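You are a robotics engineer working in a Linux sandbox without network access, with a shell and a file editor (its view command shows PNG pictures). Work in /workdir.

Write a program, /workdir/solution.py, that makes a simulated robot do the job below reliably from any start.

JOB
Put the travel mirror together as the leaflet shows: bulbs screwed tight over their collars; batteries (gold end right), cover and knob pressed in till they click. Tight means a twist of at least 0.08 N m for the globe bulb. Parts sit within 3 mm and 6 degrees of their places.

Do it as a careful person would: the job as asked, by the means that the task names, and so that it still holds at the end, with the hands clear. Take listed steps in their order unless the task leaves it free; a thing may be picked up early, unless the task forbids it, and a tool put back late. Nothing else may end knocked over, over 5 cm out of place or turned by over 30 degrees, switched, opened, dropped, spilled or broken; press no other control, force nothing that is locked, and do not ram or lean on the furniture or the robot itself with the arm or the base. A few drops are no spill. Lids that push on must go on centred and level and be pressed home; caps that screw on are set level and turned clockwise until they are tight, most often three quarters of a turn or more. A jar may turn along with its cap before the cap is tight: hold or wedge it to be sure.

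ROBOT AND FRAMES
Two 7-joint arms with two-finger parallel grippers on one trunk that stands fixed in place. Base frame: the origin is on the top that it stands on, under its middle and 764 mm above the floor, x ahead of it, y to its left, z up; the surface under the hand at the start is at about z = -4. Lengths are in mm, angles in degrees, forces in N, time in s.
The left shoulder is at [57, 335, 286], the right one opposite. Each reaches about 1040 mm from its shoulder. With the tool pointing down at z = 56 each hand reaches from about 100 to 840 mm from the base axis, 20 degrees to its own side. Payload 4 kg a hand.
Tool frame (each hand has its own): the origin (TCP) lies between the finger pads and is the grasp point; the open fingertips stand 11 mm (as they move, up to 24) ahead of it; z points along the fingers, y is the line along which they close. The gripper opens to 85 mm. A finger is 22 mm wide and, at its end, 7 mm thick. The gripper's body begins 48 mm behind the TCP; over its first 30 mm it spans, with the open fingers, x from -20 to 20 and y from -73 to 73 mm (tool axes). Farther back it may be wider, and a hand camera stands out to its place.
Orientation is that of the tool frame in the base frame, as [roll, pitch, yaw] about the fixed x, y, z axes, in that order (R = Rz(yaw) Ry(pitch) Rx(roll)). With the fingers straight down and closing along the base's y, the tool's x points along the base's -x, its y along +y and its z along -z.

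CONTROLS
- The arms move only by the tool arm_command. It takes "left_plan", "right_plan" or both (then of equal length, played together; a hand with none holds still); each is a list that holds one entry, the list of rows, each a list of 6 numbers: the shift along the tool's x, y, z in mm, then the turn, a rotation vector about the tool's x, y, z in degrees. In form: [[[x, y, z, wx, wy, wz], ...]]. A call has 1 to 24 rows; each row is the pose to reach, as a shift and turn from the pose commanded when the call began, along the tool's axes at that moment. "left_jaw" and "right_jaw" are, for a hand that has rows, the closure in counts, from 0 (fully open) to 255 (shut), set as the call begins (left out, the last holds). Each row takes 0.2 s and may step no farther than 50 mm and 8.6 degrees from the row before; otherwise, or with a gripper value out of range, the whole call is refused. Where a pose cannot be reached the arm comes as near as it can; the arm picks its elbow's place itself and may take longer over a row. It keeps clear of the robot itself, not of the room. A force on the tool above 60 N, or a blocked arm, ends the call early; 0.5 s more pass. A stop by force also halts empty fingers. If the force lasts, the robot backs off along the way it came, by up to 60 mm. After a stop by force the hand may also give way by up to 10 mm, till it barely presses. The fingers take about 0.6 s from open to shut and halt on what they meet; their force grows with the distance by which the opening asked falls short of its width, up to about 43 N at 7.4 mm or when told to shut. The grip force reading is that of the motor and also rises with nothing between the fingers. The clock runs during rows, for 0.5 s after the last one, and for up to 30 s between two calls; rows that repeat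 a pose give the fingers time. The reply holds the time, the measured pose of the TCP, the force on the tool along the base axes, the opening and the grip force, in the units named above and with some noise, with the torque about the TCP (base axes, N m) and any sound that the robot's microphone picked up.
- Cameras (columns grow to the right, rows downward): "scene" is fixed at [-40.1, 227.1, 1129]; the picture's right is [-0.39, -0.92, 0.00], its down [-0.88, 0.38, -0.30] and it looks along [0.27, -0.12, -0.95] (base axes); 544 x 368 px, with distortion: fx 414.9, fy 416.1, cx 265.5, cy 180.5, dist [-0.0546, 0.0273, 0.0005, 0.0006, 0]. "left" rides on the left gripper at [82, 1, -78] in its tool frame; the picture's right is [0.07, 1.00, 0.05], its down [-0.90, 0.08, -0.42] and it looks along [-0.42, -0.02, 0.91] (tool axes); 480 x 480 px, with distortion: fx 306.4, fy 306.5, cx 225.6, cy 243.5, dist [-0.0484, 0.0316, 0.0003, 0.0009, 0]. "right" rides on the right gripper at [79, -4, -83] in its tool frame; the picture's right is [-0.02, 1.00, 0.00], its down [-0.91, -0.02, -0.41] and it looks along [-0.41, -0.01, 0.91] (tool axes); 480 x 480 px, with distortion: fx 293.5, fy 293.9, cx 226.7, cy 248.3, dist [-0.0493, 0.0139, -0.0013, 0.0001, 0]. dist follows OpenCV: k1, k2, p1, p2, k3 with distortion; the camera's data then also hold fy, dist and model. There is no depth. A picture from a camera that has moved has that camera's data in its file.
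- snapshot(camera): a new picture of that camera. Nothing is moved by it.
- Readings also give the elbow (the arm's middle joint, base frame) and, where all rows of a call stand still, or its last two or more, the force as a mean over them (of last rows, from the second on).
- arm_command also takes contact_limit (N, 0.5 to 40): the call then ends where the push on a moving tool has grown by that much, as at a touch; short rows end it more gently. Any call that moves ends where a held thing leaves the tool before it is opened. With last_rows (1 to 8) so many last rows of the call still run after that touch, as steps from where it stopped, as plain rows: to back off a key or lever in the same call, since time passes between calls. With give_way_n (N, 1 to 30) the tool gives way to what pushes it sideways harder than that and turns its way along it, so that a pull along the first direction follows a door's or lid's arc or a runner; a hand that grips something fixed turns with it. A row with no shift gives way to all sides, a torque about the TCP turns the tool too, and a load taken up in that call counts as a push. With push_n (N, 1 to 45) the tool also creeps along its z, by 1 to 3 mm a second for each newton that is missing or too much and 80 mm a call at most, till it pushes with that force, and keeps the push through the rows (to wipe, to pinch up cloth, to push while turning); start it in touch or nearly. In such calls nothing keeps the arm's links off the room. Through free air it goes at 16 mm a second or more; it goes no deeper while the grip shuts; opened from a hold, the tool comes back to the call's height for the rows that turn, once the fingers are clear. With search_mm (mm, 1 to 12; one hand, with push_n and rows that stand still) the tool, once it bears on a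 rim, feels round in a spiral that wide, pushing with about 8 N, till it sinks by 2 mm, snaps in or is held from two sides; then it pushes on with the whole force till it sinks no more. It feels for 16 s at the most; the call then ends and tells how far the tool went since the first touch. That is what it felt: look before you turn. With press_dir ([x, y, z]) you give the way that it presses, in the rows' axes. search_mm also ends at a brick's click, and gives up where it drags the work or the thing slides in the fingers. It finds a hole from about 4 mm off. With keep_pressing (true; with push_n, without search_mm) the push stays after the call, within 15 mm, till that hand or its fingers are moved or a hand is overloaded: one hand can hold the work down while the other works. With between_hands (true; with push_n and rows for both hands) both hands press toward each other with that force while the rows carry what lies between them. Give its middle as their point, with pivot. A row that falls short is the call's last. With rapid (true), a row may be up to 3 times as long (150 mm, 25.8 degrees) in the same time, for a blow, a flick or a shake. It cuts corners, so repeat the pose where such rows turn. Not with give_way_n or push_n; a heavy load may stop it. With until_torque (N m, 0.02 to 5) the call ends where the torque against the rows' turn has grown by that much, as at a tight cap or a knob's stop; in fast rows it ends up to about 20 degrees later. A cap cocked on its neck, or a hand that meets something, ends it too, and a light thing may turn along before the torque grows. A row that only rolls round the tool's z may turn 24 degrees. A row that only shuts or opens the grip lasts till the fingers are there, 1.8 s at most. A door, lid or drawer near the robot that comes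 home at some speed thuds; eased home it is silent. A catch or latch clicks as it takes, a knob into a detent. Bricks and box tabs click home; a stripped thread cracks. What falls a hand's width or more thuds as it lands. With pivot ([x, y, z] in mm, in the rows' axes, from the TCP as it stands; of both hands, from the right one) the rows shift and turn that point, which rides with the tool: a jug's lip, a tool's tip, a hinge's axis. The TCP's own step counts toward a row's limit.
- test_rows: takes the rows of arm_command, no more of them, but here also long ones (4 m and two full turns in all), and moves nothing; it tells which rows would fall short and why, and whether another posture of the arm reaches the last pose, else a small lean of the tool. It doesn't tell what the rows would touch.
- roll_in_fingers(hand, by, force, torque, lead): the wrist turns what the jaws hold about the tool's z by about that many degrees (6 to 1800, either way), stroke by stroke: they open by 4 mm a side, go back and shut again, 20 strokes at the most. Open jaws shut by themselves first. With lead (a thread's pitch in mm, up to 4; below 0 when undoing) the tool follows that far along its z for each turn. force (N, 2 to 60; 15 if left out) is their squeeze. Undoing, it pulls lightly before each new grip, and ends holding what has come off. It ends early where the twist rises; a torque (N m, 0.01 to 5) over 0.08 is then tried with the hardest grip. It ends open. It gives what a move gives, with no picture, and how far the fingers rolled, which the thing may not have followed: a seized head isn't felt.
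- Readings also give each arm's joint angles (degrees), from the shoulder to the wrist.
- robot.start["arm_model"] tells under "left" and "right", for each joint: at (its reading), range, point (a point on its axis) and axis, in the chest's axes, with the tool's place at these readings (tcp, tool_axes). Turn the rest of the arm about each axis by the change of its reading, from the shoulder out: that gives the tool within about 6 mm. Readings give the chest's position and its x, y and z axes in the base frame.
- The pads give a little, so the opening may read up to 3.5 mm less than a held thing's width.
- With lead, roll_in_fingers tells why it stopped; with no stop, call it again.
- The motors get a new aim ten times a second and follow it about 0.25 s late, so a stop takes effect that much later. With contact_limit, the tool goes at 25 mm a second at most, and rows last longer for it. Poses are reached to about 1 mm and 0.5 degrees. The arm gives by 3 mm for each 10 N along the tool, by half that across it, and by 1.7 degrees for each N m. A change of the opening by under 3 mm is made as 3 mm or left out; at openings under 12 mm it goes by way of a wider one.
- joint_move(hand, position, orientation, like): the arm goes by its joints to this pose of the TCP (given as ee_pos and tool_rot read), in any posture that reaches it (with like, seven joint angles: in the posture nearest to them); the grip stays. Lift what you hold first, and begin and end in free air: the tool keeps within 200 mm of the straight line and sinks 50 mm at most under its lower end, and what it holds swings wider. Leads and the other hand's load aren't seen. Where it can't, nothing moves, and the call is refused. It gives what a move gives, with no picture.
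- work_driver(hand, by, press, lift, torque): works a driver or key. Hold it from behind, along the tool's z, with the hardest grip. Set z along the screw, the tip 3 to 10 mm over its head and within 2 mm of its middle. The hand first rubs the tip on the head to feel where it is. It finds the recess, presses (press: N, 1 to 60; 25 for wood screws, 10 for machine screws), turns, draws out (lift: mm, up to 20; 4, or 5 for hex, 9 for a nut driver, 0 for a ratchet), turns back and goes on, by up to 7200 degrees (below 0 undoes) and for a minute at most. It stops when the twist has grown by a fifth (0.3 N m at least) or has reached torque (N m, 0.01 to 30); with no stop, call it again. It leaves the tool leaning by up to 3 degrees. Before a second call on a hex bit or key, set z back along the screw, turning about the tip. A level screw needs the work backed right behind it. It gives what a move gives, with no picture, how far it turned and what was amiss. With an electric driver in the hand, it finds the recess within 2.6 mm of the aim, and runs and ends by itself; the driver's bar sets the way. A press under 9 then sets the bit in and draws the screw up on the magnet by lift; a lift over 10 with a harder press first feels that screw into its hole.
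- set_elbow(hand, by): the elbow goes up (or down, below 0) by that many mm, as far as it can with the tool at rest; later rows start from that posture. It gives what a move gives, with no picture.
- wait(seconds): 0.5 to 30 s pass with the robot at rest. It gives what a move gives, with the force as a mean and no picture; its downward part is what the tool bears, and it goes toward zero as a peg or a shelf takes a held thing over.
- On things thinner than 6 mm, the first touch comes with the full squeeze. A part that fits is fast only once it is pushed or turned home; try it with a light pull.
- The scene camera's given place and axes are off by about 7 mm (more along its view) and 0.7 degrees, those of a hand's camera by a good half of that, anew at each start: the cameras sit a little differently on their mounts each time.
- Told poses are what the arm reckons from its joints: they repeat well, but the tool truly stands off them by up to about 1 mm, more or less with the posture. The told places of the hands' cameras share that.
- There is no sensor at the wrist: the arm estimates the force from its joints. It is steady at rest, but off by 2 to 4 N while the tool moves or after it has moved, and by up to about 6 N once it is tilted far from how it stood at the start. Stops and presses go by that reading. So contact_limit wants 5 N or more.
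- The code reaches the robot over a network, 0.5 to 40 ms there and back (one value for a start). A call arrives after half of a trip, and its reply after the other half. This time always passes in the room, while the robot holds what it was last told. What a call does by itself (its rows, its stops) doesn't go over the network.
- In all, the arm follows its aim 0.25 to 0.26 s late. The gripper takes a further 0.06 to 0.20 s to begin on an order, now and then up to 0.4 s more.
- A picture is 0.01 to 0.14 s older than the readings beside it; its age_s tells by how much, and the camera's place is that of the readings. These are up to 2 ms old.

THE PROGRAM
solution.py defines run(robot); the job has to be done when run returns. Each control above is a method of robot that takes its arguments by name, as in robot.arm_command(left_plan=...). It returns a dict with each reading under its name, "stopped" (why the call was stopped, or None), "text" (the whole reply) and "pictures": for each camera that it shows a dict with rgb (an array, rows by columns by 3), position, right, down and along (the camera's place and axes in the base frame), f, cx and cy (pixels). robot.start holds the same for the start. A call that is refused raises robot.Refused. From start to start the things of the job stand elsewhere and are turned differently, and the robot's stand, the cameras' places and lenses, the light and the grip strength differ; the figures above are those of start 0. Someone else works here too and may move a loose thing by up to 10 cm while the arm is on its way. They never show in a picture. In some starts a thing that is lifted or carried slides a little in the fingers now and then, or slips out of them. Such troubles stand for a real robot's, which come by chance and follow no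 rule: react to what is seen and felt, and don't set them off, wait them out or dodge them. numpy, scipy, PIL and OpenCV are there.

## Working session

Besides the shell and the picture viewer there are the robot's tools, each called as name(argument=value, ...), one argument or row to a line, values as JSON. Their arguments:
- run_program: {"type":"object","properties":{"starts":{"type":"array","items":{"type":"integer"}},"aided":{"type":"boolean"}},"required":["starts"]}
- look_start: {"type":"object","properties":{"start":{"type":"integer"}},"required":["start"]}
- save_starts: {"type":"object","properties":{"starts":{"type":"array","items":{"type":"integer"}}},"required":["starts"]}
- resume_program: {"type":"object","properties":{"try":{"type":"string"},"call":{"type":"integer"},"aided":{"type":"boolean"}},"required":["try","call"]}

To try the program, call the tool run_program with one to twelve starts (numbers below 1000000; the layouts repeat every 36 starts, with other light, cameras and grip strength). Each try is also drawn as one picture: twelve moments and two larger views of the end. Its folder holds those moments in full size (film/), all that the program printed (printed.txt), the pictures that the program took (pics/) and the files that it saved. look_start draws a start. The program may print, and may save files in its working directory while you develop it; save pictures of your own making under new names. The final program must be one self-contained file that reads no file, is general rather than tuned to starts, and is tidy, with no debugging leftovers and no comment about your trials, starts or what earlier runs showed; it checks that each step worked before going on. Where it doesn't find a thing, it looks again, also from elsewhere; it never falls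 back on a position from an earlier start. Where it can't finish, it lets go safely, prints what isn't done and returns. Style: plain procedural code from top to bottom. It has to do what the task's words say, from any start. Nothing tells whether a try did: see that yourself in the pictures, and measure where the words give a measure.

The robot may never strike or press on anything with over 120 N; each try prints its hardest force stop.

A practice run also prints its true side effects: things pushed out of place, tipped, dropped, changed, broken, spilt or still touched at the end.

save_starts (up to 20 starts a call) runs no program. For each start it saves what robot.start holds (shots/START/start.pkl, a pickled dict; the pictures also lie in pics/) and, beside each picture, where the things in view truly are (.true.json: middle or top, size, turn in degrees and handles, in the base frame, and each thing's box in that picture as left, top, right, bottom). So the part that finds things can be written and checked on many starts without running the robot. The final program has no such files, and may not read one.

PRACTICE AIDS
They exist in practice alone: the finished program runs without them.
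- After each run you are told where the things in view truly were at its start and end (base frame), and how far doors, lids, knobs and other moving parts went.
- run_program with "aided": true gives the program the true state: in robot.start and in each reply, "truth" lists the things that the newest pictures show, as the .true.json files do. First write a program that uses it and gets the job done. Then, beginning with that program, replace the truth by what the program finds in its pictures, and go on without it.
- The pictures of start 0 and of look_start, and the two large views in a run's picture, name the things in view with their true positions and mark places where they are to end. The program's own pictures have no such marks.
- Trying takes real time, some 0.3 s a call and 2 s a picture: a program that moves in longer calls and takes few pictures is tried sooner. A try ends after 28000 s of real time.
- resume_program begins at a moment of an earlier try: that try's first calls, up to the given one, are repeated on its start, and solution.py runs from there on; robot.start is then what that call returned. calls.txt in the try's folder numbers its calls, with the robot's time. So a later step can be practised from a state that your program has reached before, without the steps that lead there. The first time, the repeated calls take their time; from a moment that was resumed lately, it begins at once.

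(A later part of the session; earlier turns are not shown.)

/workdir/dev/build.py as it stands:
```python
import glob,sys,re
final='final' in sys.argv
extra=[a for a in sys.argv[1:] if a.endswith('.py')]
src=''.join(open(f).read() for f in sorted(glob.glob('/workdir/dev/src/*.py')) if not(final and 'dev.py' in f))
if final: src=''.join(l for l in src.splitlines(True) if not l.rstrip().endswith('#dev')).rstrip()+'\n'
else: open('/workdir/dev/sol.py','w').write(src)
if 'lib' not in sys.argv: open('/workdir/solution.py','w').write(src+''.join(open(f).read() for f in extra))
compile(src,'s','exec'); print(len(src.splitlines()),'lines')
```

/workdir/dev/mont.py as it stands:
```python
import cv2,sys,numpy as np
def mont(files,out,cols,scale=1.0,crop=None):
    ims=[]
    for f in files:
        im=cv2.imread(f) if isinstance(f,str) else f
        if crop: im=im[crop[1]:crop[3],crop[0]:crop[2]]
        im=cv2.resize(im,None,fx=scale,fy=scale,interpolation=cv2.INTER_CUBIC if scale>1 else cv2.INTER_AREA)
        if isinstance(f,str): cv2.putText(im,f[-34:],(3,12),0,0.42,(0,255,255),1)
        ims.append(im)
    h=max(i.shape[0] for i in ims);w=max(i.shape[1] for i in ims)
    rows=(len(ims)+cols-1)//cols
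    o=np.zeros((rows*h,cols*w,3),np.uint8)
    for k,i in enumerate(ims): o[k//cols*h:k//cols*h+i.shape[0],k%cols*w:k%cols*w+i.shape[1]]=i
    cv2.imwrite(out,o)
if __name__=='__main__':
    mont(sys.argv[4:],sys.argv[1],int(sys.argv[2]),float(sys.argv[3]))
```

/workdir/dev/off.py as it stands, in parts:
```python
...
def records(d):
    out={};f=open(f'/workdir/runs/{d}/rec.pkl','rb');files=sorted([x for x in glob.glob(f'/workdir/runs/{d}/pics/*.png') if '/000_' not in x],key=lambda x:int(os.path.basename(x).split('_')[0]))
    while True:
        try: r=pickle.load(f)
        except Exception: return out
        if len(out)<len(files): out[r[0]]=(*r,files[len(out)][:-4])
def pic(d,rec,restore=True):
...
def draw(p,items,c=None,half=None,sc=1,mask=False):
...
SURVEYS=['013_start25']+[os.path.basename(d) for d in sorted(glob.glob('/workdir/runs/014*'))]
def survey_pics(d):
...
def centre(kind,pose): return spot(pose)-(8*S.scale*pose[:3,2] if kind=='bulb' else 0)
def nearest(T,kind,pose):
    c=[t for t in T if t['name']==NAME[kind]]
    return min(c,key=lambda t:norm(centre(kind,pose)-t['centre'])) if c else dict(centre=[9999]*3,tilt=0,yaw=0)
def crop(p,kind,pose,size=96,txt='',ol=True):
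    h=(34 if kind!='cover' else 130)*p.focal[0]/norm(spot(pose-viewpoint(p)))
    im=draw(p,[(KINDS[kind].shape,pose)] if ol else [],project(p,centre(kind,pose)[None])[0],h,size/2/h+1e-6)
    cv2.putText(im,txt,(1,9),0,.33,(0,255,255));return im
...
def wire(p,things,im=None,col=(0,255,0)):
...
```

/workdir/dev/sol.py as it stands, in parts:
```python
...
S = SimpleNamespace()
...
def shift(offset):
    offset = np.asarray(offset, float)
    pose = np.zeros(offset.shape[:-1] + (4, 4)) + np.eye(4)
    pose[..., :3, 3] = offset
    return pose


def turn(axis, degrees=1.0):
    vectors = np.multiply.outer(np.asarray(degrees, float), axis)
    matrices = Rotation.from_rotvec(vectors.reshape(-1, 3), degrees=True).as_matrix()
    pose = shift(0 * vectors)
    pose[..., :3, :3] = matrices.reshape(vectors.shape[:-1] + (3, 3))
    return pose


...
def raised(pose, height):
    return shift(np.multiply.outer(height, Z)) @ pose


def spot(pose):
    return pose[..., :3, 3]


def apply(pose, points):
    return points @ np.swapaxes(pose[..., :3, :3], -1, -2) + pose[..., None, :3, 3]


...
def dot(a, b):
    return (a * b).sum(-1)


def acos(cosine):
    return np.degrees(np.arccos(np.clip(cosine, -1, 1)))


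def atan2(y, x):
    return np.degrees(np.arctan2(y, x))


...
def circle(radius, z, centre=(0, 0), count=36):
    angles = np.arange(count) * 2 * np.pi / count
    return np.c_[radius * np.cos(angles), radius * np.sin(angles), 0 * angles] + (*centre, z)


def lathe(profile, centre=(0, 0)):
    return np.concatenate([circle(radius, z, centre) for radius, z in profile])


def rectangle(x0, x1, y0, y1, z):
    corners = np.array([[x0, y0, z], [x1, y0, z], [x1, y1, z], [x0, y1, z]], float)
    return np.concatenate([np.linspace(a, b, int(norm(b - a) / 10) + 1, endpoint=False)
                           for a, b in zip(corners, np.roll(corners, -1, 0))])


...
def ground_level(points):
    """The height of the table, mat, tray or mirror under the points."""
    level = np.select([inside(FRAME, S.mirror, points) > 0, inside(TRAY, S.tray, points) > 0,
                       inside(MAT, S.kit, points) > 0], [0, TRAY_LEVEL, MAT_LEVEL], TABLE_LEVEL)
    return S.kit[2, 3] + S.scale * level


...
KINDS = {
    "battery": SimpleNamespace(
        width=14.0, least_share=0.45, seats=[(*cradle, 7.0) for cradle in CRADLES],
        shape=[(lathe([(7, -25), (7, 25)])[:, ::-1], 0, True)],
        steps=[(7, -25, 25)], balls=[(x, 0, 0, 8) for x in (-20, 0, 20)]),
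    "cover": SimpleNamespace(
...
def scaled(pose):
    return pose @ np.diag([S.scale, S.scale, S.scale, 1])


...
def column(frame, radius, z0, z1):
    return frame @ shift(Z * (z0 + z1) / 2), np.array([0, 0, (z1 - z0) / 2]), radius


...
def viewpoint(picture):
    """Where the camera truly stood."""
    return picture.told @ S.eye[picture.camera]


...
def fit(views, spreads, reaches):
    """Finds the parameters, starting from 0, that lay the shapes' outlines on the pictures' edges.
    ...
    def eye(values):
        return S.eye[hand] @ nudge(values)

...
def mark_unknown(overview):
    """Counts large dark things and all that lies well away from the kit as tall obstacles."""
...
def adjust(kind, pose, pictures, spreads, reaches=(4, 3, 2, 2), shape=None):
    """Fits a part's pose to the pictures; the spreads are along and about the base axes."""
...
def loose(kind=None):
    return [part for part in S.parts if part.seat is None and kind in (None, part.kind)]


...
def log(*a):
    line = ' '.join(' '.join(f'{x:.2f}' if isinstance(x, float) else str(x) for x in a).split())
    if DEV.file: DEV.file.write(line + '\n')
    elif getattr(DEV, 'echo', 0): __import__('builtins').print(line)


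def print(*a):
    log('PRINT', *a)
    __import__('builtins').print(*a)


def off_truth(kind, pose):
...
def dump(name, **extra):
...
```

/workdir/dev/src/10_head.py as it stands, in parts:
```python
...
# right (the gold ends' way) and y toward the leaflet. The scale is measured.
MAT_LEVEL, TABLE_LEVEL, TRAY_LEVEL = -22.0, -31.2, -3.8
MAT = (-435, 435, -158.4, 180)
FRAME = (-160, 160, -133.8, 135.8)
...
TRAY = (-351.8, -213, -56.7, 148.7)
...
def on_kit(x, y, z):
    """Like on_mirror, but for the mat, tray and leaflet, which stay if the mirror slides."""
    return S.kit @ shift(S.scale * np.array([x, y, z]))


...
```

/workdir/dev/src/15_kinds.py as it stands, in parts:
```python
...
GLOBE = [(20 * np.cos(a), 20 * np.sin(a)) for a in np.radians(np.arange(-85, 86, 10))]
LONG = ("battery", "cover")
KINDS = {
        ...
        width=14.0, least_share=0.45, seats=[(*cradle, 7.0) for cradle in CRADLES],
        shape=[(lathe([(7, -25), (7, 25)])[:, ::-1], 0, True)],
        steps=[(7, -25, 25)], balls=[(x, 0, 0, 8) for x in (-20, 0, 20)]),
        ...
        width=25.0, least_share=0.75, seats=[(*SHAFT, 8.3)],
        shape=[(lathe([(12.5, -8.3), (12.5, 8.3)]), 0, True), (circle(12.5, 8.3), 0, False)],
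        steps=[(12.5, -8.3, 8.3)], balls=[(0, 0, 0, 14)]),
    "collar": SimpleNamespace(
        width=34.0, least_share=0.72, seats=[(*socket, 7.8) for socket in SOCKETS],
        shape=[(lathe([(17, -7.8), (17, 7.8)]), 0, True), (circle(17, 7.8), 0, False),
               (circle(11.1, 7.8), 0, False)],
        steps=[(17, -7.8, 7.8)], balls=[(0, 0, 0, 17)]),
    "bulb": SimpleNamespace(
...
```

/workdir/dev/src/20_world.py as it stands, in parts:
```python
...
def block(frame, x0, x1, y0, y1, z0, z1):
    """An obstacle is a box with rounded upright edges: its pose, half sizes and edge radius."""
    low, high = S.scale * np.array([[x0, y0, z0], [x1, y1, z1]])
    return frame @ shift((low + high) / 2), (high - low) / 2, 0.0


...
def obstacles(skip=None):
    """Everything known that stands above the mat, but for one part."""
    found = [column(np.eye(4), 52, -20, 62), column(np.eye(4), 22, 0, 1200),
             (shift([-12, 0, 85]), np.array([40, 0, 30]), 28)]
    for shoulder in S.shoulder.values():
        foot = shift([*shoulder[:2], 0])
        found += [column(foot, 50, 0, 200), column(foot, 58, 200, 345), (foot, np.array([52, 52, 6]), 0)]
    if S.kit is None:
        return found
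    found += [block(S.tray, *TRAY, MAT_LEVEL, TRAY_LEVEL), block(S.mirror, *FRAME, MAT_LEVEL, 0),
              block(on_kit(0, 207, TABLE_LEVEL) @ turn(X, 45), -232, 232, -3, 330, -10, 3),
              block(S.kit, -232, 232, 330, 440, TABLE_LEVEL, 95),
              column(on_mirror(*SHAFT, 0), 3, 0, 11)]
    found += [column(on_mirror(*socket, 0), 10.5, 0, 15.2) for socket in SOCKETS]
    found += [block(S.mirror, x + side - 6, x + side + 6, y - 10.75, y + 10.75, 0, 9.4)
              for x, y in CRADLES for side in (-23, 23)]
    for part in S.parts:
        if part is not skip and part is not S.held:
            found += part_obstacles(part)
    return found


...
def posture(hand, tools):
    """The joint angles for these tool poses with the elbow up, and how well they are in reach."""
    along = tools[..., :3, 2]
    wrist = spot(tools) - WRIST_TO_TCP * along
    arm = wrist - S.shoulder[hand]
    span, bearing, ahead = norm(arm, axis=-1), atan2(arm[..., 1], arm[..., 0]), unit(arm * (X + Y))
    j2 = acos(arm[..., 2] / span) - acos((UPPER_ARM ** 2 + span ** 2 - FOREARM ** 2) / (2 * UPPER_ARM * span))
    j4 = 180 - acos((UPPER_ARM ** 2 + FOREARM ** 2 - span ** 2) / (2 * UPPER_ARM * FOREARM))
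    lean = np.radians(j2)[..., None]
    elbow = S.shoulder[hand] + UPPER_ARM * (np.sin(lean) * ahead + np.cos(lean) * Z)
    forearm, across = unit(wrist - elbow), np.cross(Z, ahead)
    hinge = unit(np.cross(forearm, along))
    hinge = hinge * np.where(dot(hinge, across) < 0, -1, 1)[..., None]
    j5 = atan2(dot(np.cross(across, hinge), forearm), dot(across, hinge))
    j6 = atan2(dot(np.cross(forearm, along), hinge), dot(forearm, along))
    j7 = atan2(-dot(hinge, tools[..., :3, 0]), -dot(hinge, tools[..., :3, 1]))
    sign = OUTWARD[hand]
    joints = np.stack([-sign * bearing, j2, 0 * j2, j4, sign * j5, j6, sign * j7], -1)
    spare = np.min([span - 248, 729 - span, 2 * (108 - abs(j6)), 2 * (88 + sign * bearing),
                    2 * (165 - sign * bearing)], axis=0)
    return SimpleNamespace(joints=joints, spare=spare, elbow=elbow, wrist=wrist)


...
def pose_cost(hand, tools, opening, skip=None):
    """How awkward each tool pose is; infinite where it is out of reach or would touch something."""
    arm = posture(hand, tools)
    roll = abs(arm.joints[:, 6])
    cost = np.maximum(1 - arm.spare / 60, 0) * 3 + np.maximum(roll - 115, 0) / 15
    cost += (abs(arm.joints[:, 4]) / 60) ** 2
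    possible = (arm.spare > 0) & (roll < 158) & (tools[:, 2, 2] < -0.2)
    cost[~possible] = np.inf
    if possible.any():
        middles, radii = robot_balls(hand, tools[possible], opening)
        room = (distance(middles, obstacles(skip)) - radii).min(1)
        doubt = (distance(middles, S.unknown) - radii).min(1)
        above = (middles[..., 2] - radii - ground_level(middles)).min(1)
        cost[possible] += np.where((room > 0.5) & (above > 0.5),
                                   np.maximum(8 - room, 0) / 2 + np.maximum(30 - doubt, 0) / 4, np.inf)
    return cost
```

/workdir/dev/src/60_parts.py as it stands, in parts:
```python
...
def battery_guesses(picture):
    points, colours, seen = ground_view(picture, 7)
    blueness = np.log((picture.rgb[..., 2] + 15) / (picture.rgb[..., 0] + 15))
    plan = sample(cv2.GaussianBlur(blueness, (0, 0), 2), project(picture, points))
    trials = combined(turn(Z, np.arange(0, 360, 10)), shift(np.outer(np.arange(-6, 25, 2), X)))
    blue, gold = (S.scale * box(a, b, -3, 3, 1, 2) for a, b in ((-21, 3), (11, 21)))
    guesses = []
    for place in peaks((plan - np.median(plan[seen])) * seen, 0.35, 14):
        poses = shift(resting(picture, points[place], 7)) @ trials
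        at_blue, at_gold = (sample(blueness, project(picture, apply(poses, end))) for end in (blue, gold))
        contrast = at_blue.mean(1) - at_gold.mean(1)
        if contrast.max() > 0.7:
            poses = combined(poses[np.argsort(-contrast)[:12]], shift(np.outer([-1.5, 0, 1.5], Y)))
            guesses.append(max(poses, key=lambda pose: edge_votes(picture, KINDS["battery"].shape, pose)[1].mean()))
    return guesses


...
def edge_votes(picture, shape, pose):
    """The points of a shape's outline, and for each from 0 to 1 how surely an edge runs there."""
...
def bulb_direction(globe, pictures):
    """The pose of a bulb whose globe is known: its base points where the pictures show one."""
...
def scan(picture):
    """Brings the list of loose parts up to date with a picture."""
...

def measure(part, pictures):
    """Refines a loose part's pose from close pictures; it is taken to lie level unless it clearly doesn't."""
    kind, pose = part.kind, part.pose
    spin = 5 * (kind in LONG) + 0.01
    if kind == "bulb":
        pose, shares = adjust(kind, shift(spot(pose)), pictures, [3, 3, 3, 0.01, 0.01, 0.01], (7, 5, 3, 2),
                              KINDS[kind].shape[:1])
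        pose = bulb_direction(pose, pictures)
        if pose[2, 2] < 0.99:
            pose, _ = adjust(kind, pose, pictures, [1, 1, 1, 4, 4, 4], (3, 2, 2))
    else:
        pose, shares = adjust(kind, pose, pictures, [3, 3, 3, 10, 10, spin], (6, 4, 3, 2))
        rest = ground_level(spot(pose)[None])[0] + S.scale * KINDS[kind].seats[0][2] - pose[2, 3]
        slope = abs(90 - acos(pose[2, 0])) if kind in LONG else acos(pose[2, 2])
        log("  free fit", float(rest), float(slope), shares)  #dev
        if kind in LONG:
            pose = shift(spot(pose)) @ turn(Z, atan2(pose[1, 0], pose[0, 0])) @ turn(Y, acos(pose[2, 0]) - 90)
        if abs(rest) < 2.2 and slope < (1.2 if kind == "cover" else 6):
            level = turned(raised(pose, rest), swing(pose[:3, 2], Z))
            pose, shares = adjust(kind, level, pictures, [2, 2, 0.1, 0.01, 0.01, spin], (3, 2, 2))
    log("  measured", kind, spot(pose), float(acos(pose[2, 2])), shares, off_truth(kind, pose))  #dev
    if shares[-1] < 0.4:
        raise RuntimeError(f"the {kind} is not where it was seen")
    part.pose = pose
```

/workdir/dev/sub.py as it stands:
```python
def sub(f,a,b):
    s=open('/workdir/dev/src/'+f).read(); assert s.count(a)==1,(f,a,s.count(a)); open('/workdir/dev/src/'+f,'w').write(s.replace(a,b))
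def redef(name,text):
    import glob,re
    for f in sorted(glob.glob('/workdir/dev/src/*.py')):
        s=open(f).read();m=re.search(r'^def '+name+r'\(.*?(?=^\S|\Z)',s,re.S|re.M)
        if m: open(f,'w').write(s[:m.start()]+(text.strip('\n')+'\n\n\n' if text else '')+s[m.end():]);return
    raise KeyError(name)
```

View /workdir/v/a.png

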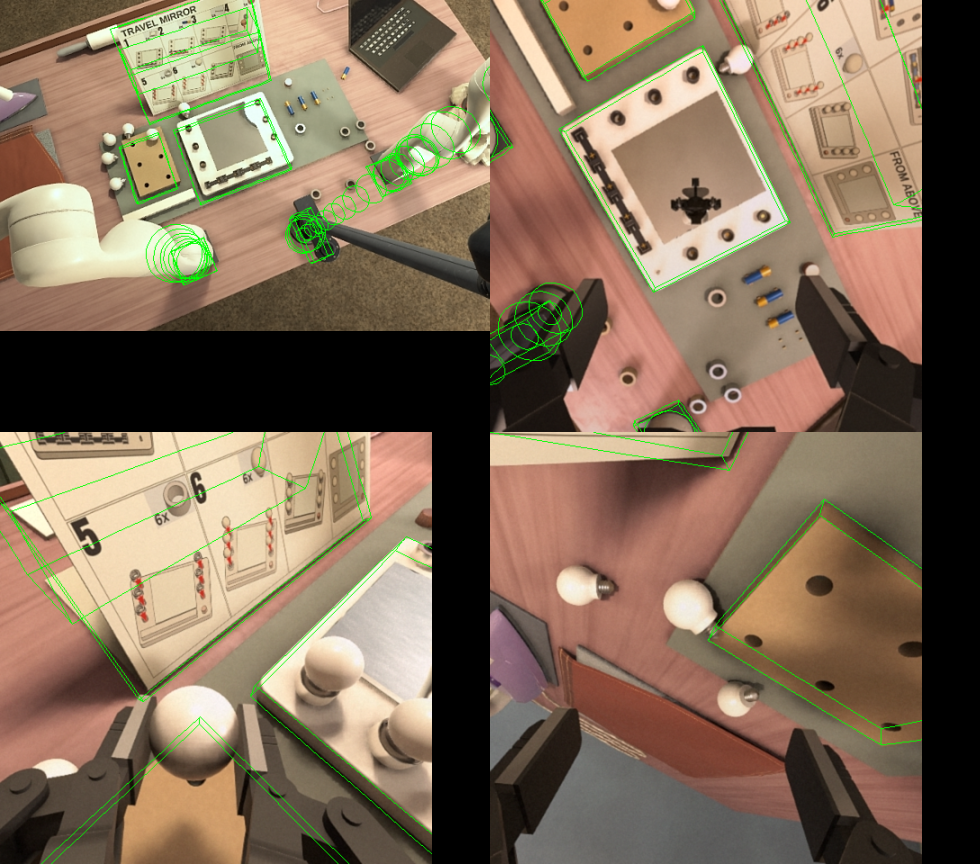

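```bash
cd /workdir; cat > dev/t16.py <<'E'
from off import *
out=[]
for d in ['015_start0','014_start9','014_start23','014_start31','013_start25','014_start6']:
    R=records(d)
    if d[:3]=='015':
        pic(d,R[62]);ps=[pic(d,R[n],False) for n in R if n<521 and (n<60 or n>350)]
    else:
        survey_pics(d);ps=[pic(d,R[n],False) for n in R]
    sc=ps[0];ps=ps[1:]
    shape=[(rectangle(-228,228,0,323,0),0,False)]
    best=None
    for s0 in (45,48,51,54):
        def pl(v): return scaled(S.kit)@shift([v[0],207+v[1],-31+v[2]])@turn(Z,v[3])@turn(X,s0+v[4])@np.diag([1+v[5],1+v[6],1,1])
        views=[(p,shape,(lambda v,p=p:inv(viewpoint(p))@pl(v))) for p in ps]
        v,sh=fit(views,[5,5,2,1,3,.03,.03],(14,10,7,5,3,2))
        if best is None or sh.sum()>best[0]: best=(sh.sum(),s0,v,pl(v),(sh>0).sum())
    _,s0,v,P,n=best
    print(d,'s %.3f'%S.scale,'x %.1f y %.1f z %.1f yaw %.1f slope %.1f halfw %.1f len %.1f'%(v[0],207+v[1],v[2]-31,v[3],s0+v[4],228*(1+v[5]),323*(1+v[6])),round(best[0]/n,2),n)
    im=draw(sc,[(shape,P@inv(scaled(np.eye(4))))]);im=wire(sc,[column(shift([-10,0,90])@turn(Y,-20),20,0,1000)],im);out.append(im)
mont(out,'/workdir/v/a.png',3,0.7)
E
python3 dev/t16.py
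```

```text
015_start0 s 0.939 x 1.1 y 206.1 z -25.7 yaw 0.0 slope 59.5 halfw 224.3 len 323.0 0.82 24
014_start9 s 0.988 x -0.2 y 197.3 z -28.4 yaw 0.0 slope 49.3 halfw 219.1 len 323.0 0.69 10
014_start23 s 0.937 x 0.3 y 207.2 z -27.0 yaw -0.0 slope 60.1 halfw 224.7 len 323.0 1.0 10
014_start31 s 0.972 x 0.7 y 199.7 z -27.4 yaw 0.0 slope 60.2 halfw 216.1 len 323.0 0.82 11
013_start25 s 0.973 x 0.3 y 199.7 z -25.6 yaw -0.1 slope 60.4 halfw 216.3 len 323.0 0.96 11
014_start6 s 0.938 x -0.2 y 206.5 z -26.4 yaw -0.0 slope 60.2 halfw 223.9 len 323.0 0.95 11
```

View /workdir/v/a.png

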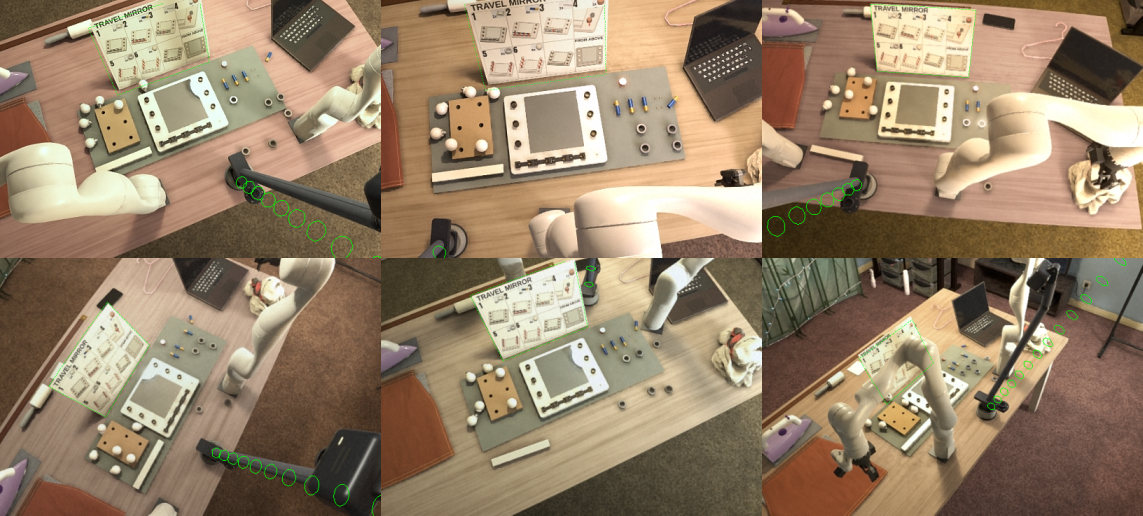

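```bash
cd /workdir; cat > dev/t17.py <<'E'
from off import *
out=[];PV=[]
for d in SURVEYS:
    R=records(d);survey_pics(d);ps=[pic(d,R[n],False) for n in R]
    sc=ps[0];ps=ps[1:];K=S.kit;s=S.scale
    o=[d[9:],'s %.3f'%s]
    for name,shape,c in (('tray',[(circle(7.5,0,(x,y)),-1,False) for x in (-37.5,37.5) for y in (-75,0,75)],(-282.4,46,-3.8)),('trayrim',[(rectangle(-69.4,69.4,-102.7,102.7,0),0,False)],(-282.4,46,-3.8)),('mat',[(rectangle(-435,435,-169.2,169.2,0),0,False)],(0,10.8,-22))):
        best=None
        for k in (1,0.939/s):
            def pl(v): return scaled(K)@shift(np.multiply(c,[k,k,1])+v[:3])@turn(Z,v[3])@np.diag([(k if name=='mat' else 1)+v[4],(k if name=='mat' else 1)+v[5],1,1])
            v,sh=fit([(p,shape,(lambda v,p=p:inv(viewpoint(p))@pl(v))) for p in ps],[5,5,2,1,.03,.03],(8,5,3,2))
            if best is None or sh.sum()>best[0]: best=sh.sum(),inv(scaled(K))@pl(v),sh[sh>0].mean()
        P=best[1];o+=[name,spot(P).round(1),np.diag(P)[:2].round(3).tolist(),'%.2f'%best[2]]
    print(*o)
    for p in [sc]: PV.append((p,inv(viewpoint(p))))
shape=[(lathe([(18,150),(18,500)]),-1,True)]
def pl(v): return shift([-10+v[0],v[1],90])@turn(Y,-12+v[2])@np.diag([1+v[3],1+v[3],1,1])
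v,sh=fit([(p,shape,(lambda v,c=c:c@pl(v))) for p,c in PV],[15,5,4,.3],(20,14,8,5,3));print(v,sh)
mont([wire(p,[column(pl(v),18,0,1000)]) for p,c in PV[1:7]],'/workdir/v/a.png',3,0.6)
E
python3 dev/t17.py
```

```text
25 s 0.973 tray [-282.2   46.2   -4.1] [1.0, 0.999] 0.59 trayrim [-282.2   46.2   -4.4] [1.003, 1.004] 0.91 mat [ -2.   10.8 -20.9] [0.992, 1.002] 0.76
0 s 0.939 tray [-283.1   44.2   -4. ] [1.002, 0.997] 0.67 trayrim [-283.1   44.9   -4.5] [1.003, 0.995] 0.89 mat [ -1.7  10.4 -22.2] [0.993, 1.002] 0.82
1 s 0.923 tray [-283.    47.2   -4.5] [1.001, 1.0] 0.68 trayrim [-283.    47.2   -4.8] [1.007, 1.006] 0.91 mat [ -1.7  11.8 -22.5] [0.995, 1.005] 0.72
10 s 0.992 tray [-282.4   46.5   -4.4] [1.002, 1.001] 0.85 trayrim [-282.5   46.7   -4.6] [1.007, 1.005] 0.96 mat [ -1.6  11.4 -22.9] [0.993, 1.003] 0.89
18 s 0.948 tray [-282.5   46.    -4.1] [1.0, 0.999] 1.00 trayrim [-282.5   46.    -4.3] [1.003, 1.003] 0.96 mat [  0.2  11.  -23.1] [0.988, 1.002] 0.91
23 s 0.937 tray [-282.4   46.3   -4.1] [1.0, 1.001] 0.85 trayrim [-282.4   46.4   -4.4] [1.003, 1.005] 0.89 mat [ -1.9  11.  -23.8] [0.993, 1.004] 0.91
28 s 0.994 tray [-282.6   46.5   -4.5] [1.003, 1.002] 0.69 trayrim [-282.7   46.5   -4.7] [1.007, 1.005] 0.92 mat [ -1.4  11.  -22.8] [0.994, 1.003] 0.88
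31 s 0.972 tray [-280.6   45.4   -4.2] [0.994, 0.998] 0.66 trayrim [-280.8   45.4   -4.4] [0.998, 1.0] 0.84 mat [  1.4  10.6 -23.3] [0.986, 1.003] 0.83
33 s 0.938 tray [-282.6   46.2   -4.2] [1.001, 0.996] 0.43 trayrim [-282.8   46.    -4.7] [1.003, 1.003] 0.94 mat [ -2.1  11.2 -23.6] [0.994, 1.004] 0.87
6 s 0.938 tray [-282.8   46.4   -4.6] [0.999, 1.001] 1.00 trayrim [-282.8   46.4   -4.7] [1.002, 1.004] 0.98 mat [ -2.6  11.2 -23.4] [0.995, 1.003] 0.90
9 s 0.988 tray [-282.4   45.9   -4.6] [0.999, 1.001] 0.63 trayrim [-282.4   46.    -4.7] [1.002, 1.006] 0.90 mat [ -1.6  10.8 -22.9] [0.993, 1.003] 0.84
[17.12 14.7  -1.41 -0.27 -0.19] [0.   0.21 0.43 0.44 0.69 0.09 0.47 0.44 0.03 0.28 0.  ]
```

View /workdir/v/a.png

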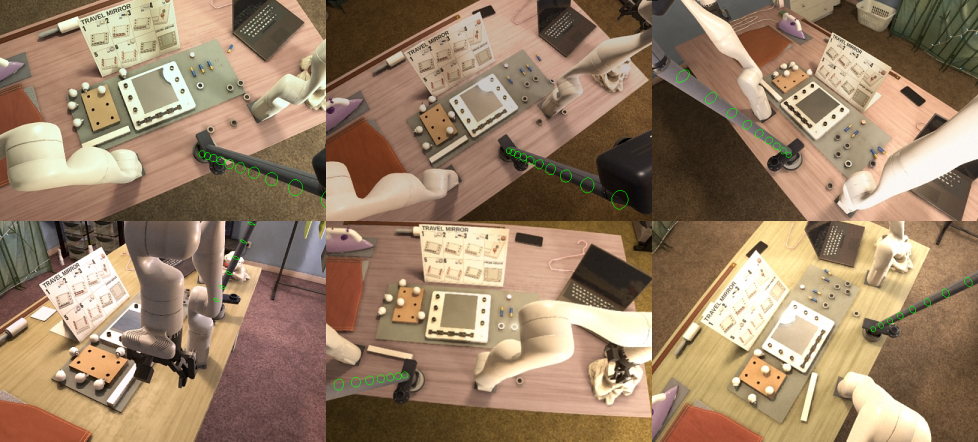

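```bash
cd /workdir/dev; python3 - <<'E'
from sub import *
sub('10_head.py','-31.2, -3.8','-31.2, -4.3')
sub('10_head.py','MAT = (-435, 435, -158.4, 180)','MAT = (-434, 430, -158.6, 180.6)')
sub('20_world.py','''    found = [column(np.eye(4), 52, -20, 62), column(np.eye(4), 22, 0, 1200),
''','''    found = [column(np.eye(4), 52, -20, 62), column(shift(90 * Z) @ turn(Y, -12), 28, 0, 1100),
''')
sub('20_world.py','''    found += [block(S.tray, *TRAY, MAT_LEVEL, TRAY_LEVEL), block(S.mirror, *FRAME, MAT_LEVEL, 0),
              block(on_kit(0, 207, TABLE_LEVEL) @ turn(X, 45), -232, 232, -3, 330, -10, 3),
              block(S.kit, -232, 232, 330, 440, TABLE_LEVEL, 95),
''','''    leaflet = on_kit(0, 0, TABLE_LEVEL) @ shift(192 * Y)
    found += [block(S.tray, *TRAY, MAT_LEVEL, TRAY_LEVEL), block(S.mirror, *FRAME, MAT_LEVEL, 0),
              (leaflet @ turn(X, 60) @ shift([0, 50, -8]), np.array([212, 50, 10]), 0),
              (leaflet @ turn(X, 61.5) @ shift([0, 205, -12]), np.array([220, 110, 16]), 0),
              (leaflet @ shift([0, 150, 70]), np.array([212, 60, 70]), 0),
''')
E
cd ..; python3 dev/build.py lib; cat > dev/t18.py <<'E'
from off import *
import re
d=sys.argv[1];R=records(d);L=open(f'runs/{d}/log.txt').read().split('\n');ims=[]
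for i,l in enumerate(L):
    if l.startswith('in hand'):
        n=int(L[i-1].split()[0][1:]);p=pic(d,R[n]);k=S.held.kind
        im=draw(p,[(KINDS[k].shape,p.tool@S.in_hand)],np.array([235,320]),110,0.9,mask=True);cv2.putText(im,f'{n} {l.split()[-2]}',(2,12),0,.45,(0,255,255));ims.append(im)
mont(ims,'/workdir/v/a.png',7)
E
python3 dev/t18.py 015_start0
```

```text
1584 lines
```

View /workdir/v/a.png

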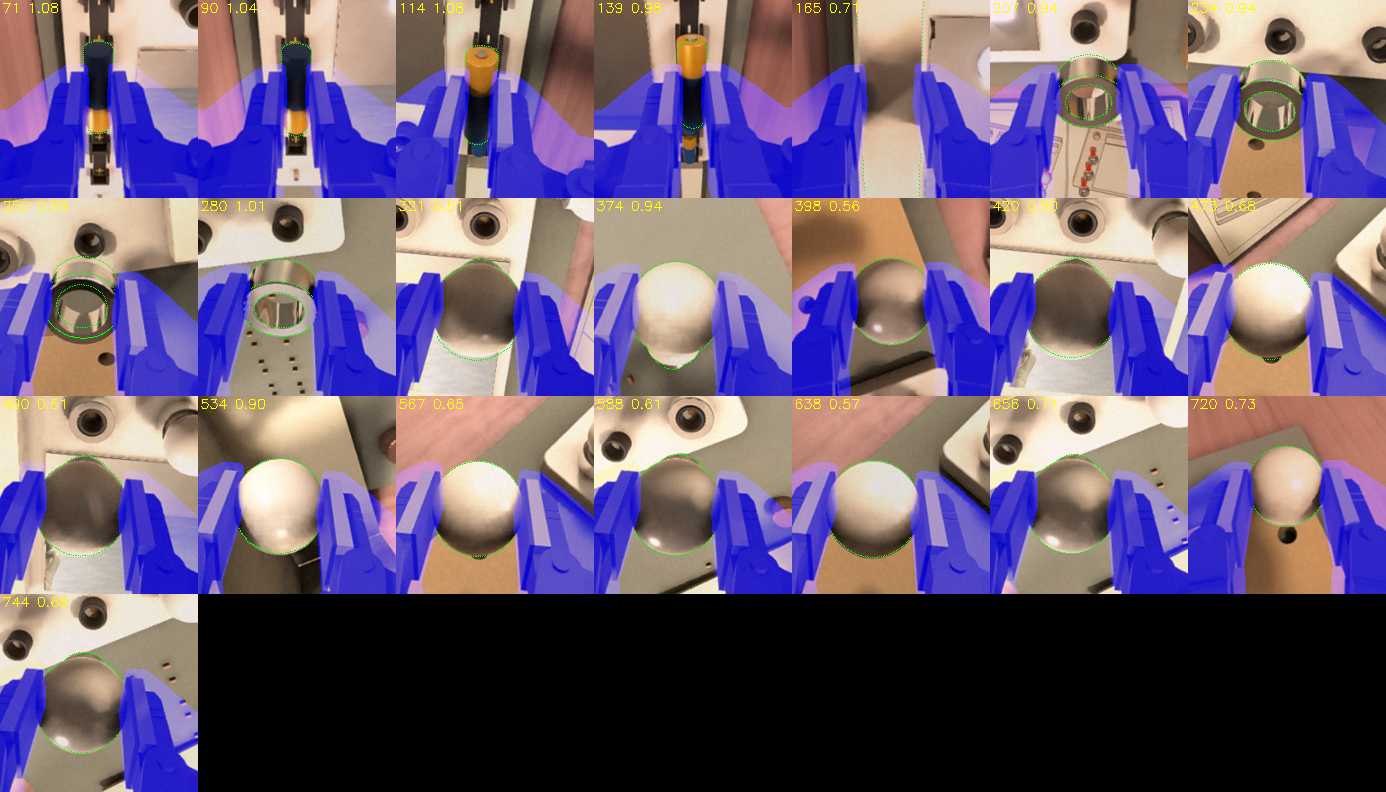

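```bash
cd /workdir; cat > dev/t19.py <<'E'
from off import *
for d in sys.argv[1:]:
  R=records(d);L=open(f'runs/{d}/log.txt').read().split('\n');ims=[]
  for i,l in enumerate(L):
    if l.startswith('in hand'):
        n=int(L[i-1].split()[0][1:]);p=pic(d,R[n]);k=S.held.kind;P=p.tool@S.in_hand
        t=nearest(p.truth,k,P);e=p.tool[:3,:3].T@(t['centre']-centre(k,P))
        if norm(e)<50: print(n,k,'true-believed(tool)',e.round(1),'tilt',t['tilt'],'bel %.0f'%acos(P[2,2]),'|',l[l.index('moved'):])
print(t)
E
python3 dev/t19.py 015_start0; python3 - <<'E'
import json,glob,collections
C=collections.defaultdict(collections.Counter)
for f in glob.glob('/workdir/shots/*/pics/*scene*.true.json'):
    T=json.load(open(f));T=T if isinstance(T,list) else T.get('things',T)
    for t in T:
        if t['name'] in('chrome collar','dimmer knob','battery cover','battery'): C[t['name']][int(round(t['tilt']/10)*10)]+=1
print(dict(C))
E
```

```text
71 battery true-believed(tool) [-0.4 -0.7 -0.2] tilt 11 bel 0 | moved [ 0.01 -0.01 0.1 ] [-0. 1.58 0. ] 1.08 1
90 battery true-believed(tool) [ 0.5 -0.9  0.3] tilt 8 bel 0 | moved [ 0.53 -0. 0.15] [0.01 1.68 0.06] 1.04 1
114 battery true-believed(tool) [0.4 0.3 0.3] tilt 9 bel 0 | moved [-0.13 0.02 0.08] [-0. 2.55 -0.02] 1.08 1
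207 collar true-believed(tool) [-0.1  0.6 -0.5] tilt 0 bel 0 | moved [-1.17 0.02 0.32] [ 0.03 1.43 -0. ] 0.94 1
234 collar true-believed(tool) [-0.1 -0.1  0.2] tilt 0 bel 0 | moved [-0.48 -0.06 0.66] [-0.01 2.13 -0. ] 0.94 1
250 collar true-believed(tool) [-0.7 -0.3 -3.1] tilt 1 bel 0 | moved [-0.05 -0.2 0.37] [-0.06 10.75 -0. ] 0.59 19
280 collar true-believed(tool) [-1.3  0.6 -0.7] tilt 0 bel 1 | moved [-0.71 -0.13 0.3 ] [ 0.02 1.29 -0.01] 1.01 1
321 bulb true-believed(tool) [-1.6 -0.   2.2] tilt 0 bel 0 | moved [-0.82 -0.02 2.13] [-0.43 -9.13 -0.01] 0.51 19
374 bulb true-believed(tool) [-1.   0.5  0.9] tilt 69 bel 68 | moved [-0.25 -0.03 0.3 ] [0.23 0.12 0.17] 0.94 1
398 bulb true-believed(tool) [-0.  -0.6 -0.1] tilt 0 bel 0 | moved [-0.54 0.01 -0.02] [ 0.04 0.02 -0.21] 0.56 19
420 bulb true-believed(tool) [-0.6  0.4 -0.4] tilt 0 bel 1 | moved [-0.19 0.01 -0.79] [-0.09 -9. 0.05] 0.50 19
473 bulb true-believed(tool) [-0.9 -0.2  0.4] tilt 1 bel 1 | moved [0.41 0.02 0.27] [ 0.04 -0.25 0.16] 0.68 19
490 bulb true-believed(tool) [-0.9  0.5  0.4] tilt 0 bel 0 | moved [-0.46 -0.03 0.1 ] [-0.11 -8.46 -0.06] 0.51 19
534 bulb true-believed(tool) [-1.8 -0.7 -0.8] tilt 68 bel 68 | moved [-0.31 -0.06 -0.35] [ 0.14 -0.34 0.04] 0.90 1
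567 bulb true-believed(tool) [-1.  -0.2  1.1] tilt 1 bel 1 | moved [0.11 0. 0.1 ] [-0.07 -0.19 0.13] 0.65 19
588 bulb true-believed(tool) [-0.2  1.  -0.4] tilt 1 bel 1 | moved [ 0.78 0.05 -0.33] [ 0.53 -9.49 -0.1 ] 0.61 19
638 bulb true-believed(tool) [-0.3 -0.5  0.9] tilt 5 bel 1 | moved [-0.49 -0. -0.15] [-0.13 0.16 -0.33] 0.57 19
656 bulb true-believed(tool) [-0.9  0.3  1. ] tilt 0 bel 0 | moved [ 0.26 0.03 -0.09] [-0.22 -9.24 -0.01] 0.71 19
720 bulb true-believed(tool) [ 0.4 -0.6  0.1] tilt 1 bel 1 | moved [-0.32 -0.01 -0.25] [ 0.1 -0.21 -0. ] 0.73 19
744 bulb true-believed(tool) [-0.3  0.2 -0.4] tilt 1 bel 0 | moved [ 0.63 0.02 -0.83] [ 0.12 -10.01 0.05] 0.68 19
{'name': 'globe bulb', 'centre': [353.0, -24.0, 118.0], 'size': [38.0, 38.0, 53.0], 'yaw': -33.0, 'tilt': 1, 'foot_top_z': [91.0, 144.0]}
{'chrome collar': Counter({0: 240, 30: 3, 20: 3}), 'battery': Counter({10: 114, 0: 13, 20: 5, 30: 1}), 'battery cover': Counter({0: 1})}
```

```bash
cd /workdir; cat > dev/t20.py <<'E'
from off import *
import re
def cases(d):
  R=records(d);L=open(f'runs/{d}/log.txt').read().split('\n');cur=[]
  for i,l in enumerate(L):
    if l.startswith('====='): cur=[]
    if 'snapshot' in l: cur.append(int(l.split()[0][1:]))
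    if l.startswith('measured'):
        k=l.split()[1];c=np.array(re.search(r'\[(.*?)\]',l)[1].split(),float)
        ps=[pic(d,R[n]) for n in cur];part=min(loose(k),key=lambda q:norm(spot(q.pose)-c))
        yield k,part,ps
if __name__=='__main__':
 for d in sys.argv[1:]:
  for k,part,ps in cases(d):
    if k=='bulb': continue
    P=part.pose;P=shift(spot(P)*(X+Y)+Z*(ground_level(spot(P)[None])[0]+S.scale*KINDS[k].seats[0][2]))@turn(Z,atan2(P[1,0],P[0,0]))
    p=ps[-1];sh=KINDS[k].shape;h=KINDS[k].seats[0][2]
    def pl(v,i):
        D=np.diag([1+v[3],1+v[4],1+v[4],1]) if k=='battery' else np.diag([1+v[3],1+v[4],1,1]) if k=='cover' else shift(-h*Z)@np.diag([1+v[3+(i==2)],1+v[3+(i==2)],1+v[5],1])@shift(h*Z)
        return inv(viewpoint(p))@scaled(P@shift([v[0],v[1],0])@turn(Z,v[2]))@D
    v,s=fit([(p,[x],(lambda v,i=i:pl(v,i))) for i,x in enumerate(sh)],[3,3,3,.05,.05,.05],(6,4,3,2,2))
    print(k,p.number,int(norm(spot(viewpoint(p)-P))),(v[3:6]*100).round(1),s)
E
python3 dev/t20.py 015_start0
```

```text
battery 62 218 [-2.5 -1.2  0. ] [0.91]
battery 65 166 [-2.2 -1.7  0. ] [0.94]
battery 81 217 [-2.7 13.2  0. ] [0.9]
battery 84 165 [-2.3 -1.4  0. ] [0.96]
battery 99 217 [-2.3 -0.9  0. ] [0.96]
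battery 108 159 [-2.4 -2.1  0. ] [0.95]
battery 128 219 [-7.  -0.6  0. ] [0.97]
battery 131 168 [-7.7 -0.4  0. ] [0.96]
cover 155 260 [-0.3  0.9  0. ] [1.]
cover 158 183 [0.2 0.5 0. ] [1.]
knob 181 217 [-3.2  0.  -0.2] [1. 1.]
collar 198 217 [-1.8 -1.3  1.3] [0.99 0.75 1.  ]
collar 201 162 [-2.4 -0.3  4.9] [0.76 0.84 1.  ]
collar 220 214 [-3.  -2.1 -0.4] [0.99 0.99 1.  ]
collar 225 214 [-1.3 -0.   0.4] [0.82 0.88 0.96]
collar 228 159 [-3.  -1.3  2.7] [0.8  0.75 1.  ]
collar 241 214 [-1.9 -1.8 -0.3] [0.92 0.92 0.9 ]
collar 244 158 [-2.8 -0.7  5.1] [0.88 0.88 1.  ]
collar 259 215 [-1.9 -1.   1.3] [0.77 0.88 0.94]
collar 264 214 [-2.7 -1.8 -0.3] [0.97 0.97 0.96]
collar 271 213 [-3.1 -1.3  4. ] [0.94 0.99 1.  ]
collar 274 156 [-3.  -1.4  4.5] [0.9  0.91 0.98]
```

```bash
cd /workdir; cat > dev/t21.py <<'E'
from t20 import *
ims=[]
for k,part,ps in cases('015_start0'):
    if k in('battery','knob'):
        p=ps[-1];P=part.pose;P=shift(spot(P)*(X+Y)+Z*(ground_level(spot(P)[None])[0]+S.scale*KINDS[k].seats[0][2]))@turn(Z,atan2(P[1,0],P[0,0]))
        P,_=adjust(k,P,[p],[3,3,.1,.01,.01,5]);ims.append(crop(p,k,P,200,str(p.number)))
        if p.number in(128,131,181): print([(t['name'],t['centre'],t['size']) for t in p.truth if t['name'][:3] in('bat','dim')])
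    if k=='collar': break
mont(ims,'/workdir/v/a.png',5)
E
python3 dev/t21.py
```

```text
[('battery', [228.0, 96.0, 33.0], [47.0, 13.0, 13.0]), ('battery', [229.0, 150.0, 32.0], [47.0, 13.0, 13.0]), ('battery', [231.0, 205.0, 32.0], [47.0, 13.0, 13.0])]
[('battery', [228.0, 96.0, 33.0], [47.0, 13.0, 13.0]), ('battery', [229.0, 150.0, 32.0], [47.0, 13.0, 13.0]), ('battery', [231.0, 205.0, 32.0], [47.0, 13.0, 13.0])]
[('battery', [228.0, 96.0, 33.0], [47.0, 13.0, 13.0]), ('battery', [229.0, 151.0, 32.0], [47.0, 13.0, 13.0]), ('battery', [231.0, 205.0, 32.0], [47.0, 13.0, 13.0])]
```

View /workdir/v/a.png

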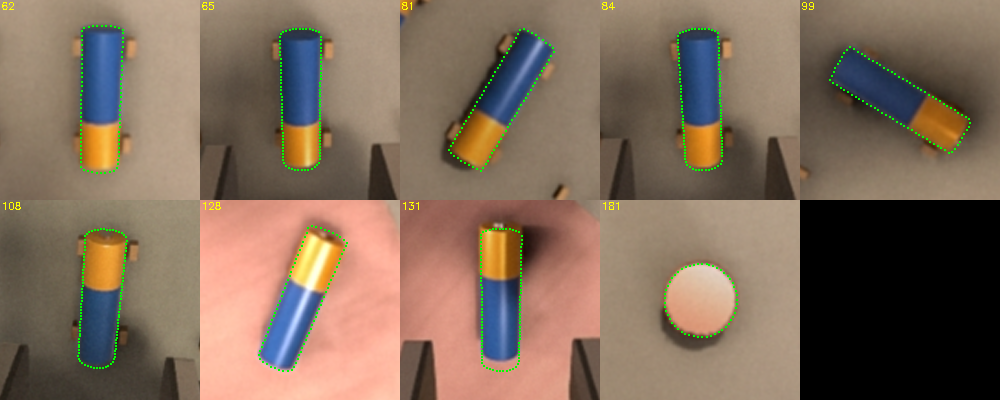

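```bash
cd /workdir/dev; cp -r src src_bak1; python3 - <<'E'
from sub import *
sub('15_kinds.py','lathe([(7, -25), (7, 25)])','lathe([(6.9, -24.5), (6.9, 24.4)])')
sub('15_kinds.py','[(lathe([(12.5, -8.3), (12.5, 8.3)]), 0, True), (circle(12.5, 8.3), 0, False)]','[(lathe([(12.2, -8.3), (12.2, 8.3)]), 0, True), (circle(12.2, 8.3), 0, False)]')
sub('15_kinds.py','''[(lathe([(17, -7.8), (17, 7.8)]), 0, True), (circle(17, 7.8), 0, False),
               (circle(11.1, 7.8), 0, False)]''','''[(lathe([(16.6, -8), (16.6, 8)]), 0, True), (circle(16.6, 8), 0, False),
               (circle(11, 8), 0, False)]''')
sub('15_kinds.py','(*socket, 7.8)','(*socket, 8.0)')
sub('15_kinds.py','(17, -7.8, 7.8)','(17, -8, 8)')
sub('20_world.py','''    hinge = hinge * np.where(dot(hinge, across) < 0, -1, 1)[..., None]
''','')
sub('20_world.py','''    cost += (abs(arm.joints[:, 4]) / 60) ** 2
''','''    cost += (arm.joints[:, 4] / 60) ** 2 + np.maximum(15 - arm.joints[:, 5], 0) / 3
''')
sub('20_world.py','2 * (108 - abs(j6))','2 * (108 - j6)')
sub('20_world.py','''    j6 = atan2(dot(np.cross(forearm, along), hinge), dot(forearm, along))
''','''    j6 = acos(dot(forearm, along))
''')
sub('60_parts.py','''edge_votes(picture, KINDS["battery"].shape, pose)[1].mean()''','''edge_votes(picture, KINDS["battery"].shape, pose)[1].sum()''')
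redef('measure','''
def measure(part, pictures):
    """Refines a loose part's pose from close pictures; it is taken to lie level unless it clearly doesn't."""
    kind, pose = part.kind, part.pose
    spin = 5 * (kind in LONG) + 0.01
    if kind == "bulb":
        pose, shares = adjust(kind, shift(spot(pose)), pictures, [3, 3, 3, 0.01, 0.01, 0.01], (7, 5, 3, 2), BALL)
        pose = bulb_direction(pose, pictures)
        if pose[2, 2] < 0.99:
            pose, _ = adjust(kind, pose, pictures, [1, 1, 1, 4, 4, 4], (3, 2, 2))
    else:
        pose, shares = adjust(kind, pose, pictures, [3, 3, 1, 10, 10, spin], (6, 4, 3, 2))
        heading = shift(spot(pose)) @ turn(Z, atan2(pose[1, 0], pose[0, 0]))
        if kind in LONG:
            pose = heading @ turn(Y, acos(pose[2, 0]) - 90)
        levels = np.unique(ground_under(part)) + S.scale * KINDS[kind].seats[0][2]
        log("  free fit", levels - pose[2, 3], float(acos(pose[2, 2])), shares)  #dev
        least = shares.mean() - (0.3 if len(levels) == 1 else 0.12)
        for level in levels:
            flat = raised(heading, level - heading[2, 3])
            flat, flat_shares = adjust(kind, flat, pictures, [2, 2, 0.02, 0.01, 0.01, spin], (5, 3, 2, 2))
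            if flat_shares.mean() > least:
                pose, shares, least = flat, flat_shares, flat_shares.mean()
    lowest = ground_under(part).min() + S.scale * min(KINDS[kind].seats[0][2], 20)
    pose = raised(pose, max(lowest - pose[2, 3], 0))
    log("  measured", kind, spot(pose), float(acos(pose[2, 2])), shares, off_truth(kind, pose))  #dev
    if shares[-1] < 0.4:
        raise RuntimeError(f"the {kind} is not where it was seen")
    part.pose = pose
''')
sub('60_parts.py','def measure(part','''def ground_under(part):
    return ground_level(apply(scaled(part.pose), KINDS[part.kind].shape[0][0]))


def measure(part''')
sub('15_kinds.py','LONG = (','BALL = [(lathe(GLOBE), 0, True)]\nLONG = (')
E
cat > t22.py <<'E'
from off import *
import os
os.makedirs('/workdir/dev/st',exist_ok=True)
for d in SURVEYS[int(sys.argv[1])::2]:
    ps,T=survey_pics(d);S.chance=np.random.default_rng(0)
    R=records(d);mark_unknown(pic(d,R[min(R)],False))
    for p in ps: scan(p)
    pickle.dump(({k:v for k,v in vars(S).items() if k!='robot'},T),open(f'/workdir/dev/st/{d}.pkl','wb'))
    o=[d[9:]]
    for part in loose():
        t=nearest(T,part.kind,part.pose);e=norm(centre(part.kind,part.pose)-t['centre'])
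        if e>3 and(part.kind in('bulb','collar') or len(loose(part.kind))>len(KINDS[part.kind].seats)): o.append(f"{part.kind}{spot(part.pose).round()} e{e:.0f} sh{part.share:.2f} tilt{acos(part.pose[2,2]):.0f}/{t['tilt']}")
    print(*o,[len(loose(k)) for k in KINDS])
E
cd ..; python3 dev/build.py lib; export OMP_NUM_THREADS=1; (python3 dev/t22.py 0 & python3 dev/t22.py 1; wait)
```

```text
1592 lines
0 [4, 1, 1, 5, 6]
10 bulb[292. 520.  21.] e5 sh0.89 tilt127/90 bulb[381. 542.  21.] e4 sh0.79 tilt118/90 bulb[435. 517.  21.] e7 sh0.76 tilt112/67 collar[ 272. -297.   -0.] e6 sh0.87 tilt13/19 [4, 1, 1, 6, 6]
23 bulb[301.  37.  23.] e3 sh1.00 tilt140/0 bulb[476. 189.  21.] e3 sh0.88 tilt67/90 [4, 1, 1, 6, 6]
31 bulb[338. 270.  19.] e4 sh0.80 tilt96/67 collar[  36. -243.   -3.] e3 sh1.00 tilt11/0 [4, 1, 1, 6, 6]
6 bulb[401. 388.  19.] e5 sh0.81 tilt118/90 bulb[497. 225.  11.] e3 sh0.93 tilt165/168 collar[ 194. -368.   -1.] e6 sh0.90 tilt19/22 [4, 1, 1, 6, 6]
25 [4, 1, 1, 6, 6]
1 collar[  30. -231.    2.] e3 sh0.95 tilt12/0 collar[ 177. -437.    4.] e7 sh0.99 tilt7/27 [4, 1, 1, 6, 5]
18 bulb[371. 385.  27.] e11 sh0.83 tilt140/102 bulb[475. 548.  27.] e5 sh0.85 tilt124/90 bulb[552. 558.  27.] e4 sh0.80 tilt118/90 bulb[565. 429.  18.] e11 sh0.87 tilt90/99 cover[283. 439.  17.] e79 sh0.87 tilt0/0 knob[395. -61.  15.] e17121 sh0.94 tilt3/0 knob[334. 133.  37.] e17029 sh0.79 tilt6/0 [4, 2, 2, 6, 6]
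28 knob[ 451. -147.   14.] e17141 sh0.93 tilt2/0 knob[586. -30.   6.] e17001 sh0.79 tilt7/0 [4, 1, 2, 6, 6]
33 bulb[385. 508.  26.] e7 sh0.87 tilt140/90 bulb[371. 341.  43.] e7 sh0.94 tilt55/0 bulb[522. 443.  26.] e9 sh0.89 tilt134/67 knob[ 420. -155.   15.] e17162 sh0.93 tilt3/0 knob[114.  17.   6.] e17240 sh0.79 tilt6/0 [4, 1, 2, 5, 6]
9 bulb[298.   2.  46.] e7 sh0.96 tilt165/0 bulb[432.  62.  26.] e13 sh0.87 tilt61/75 bulb[493. -33.  26.] e4 sh0.89 tilt112/90 [4, 1, 1, 6, 6]
```

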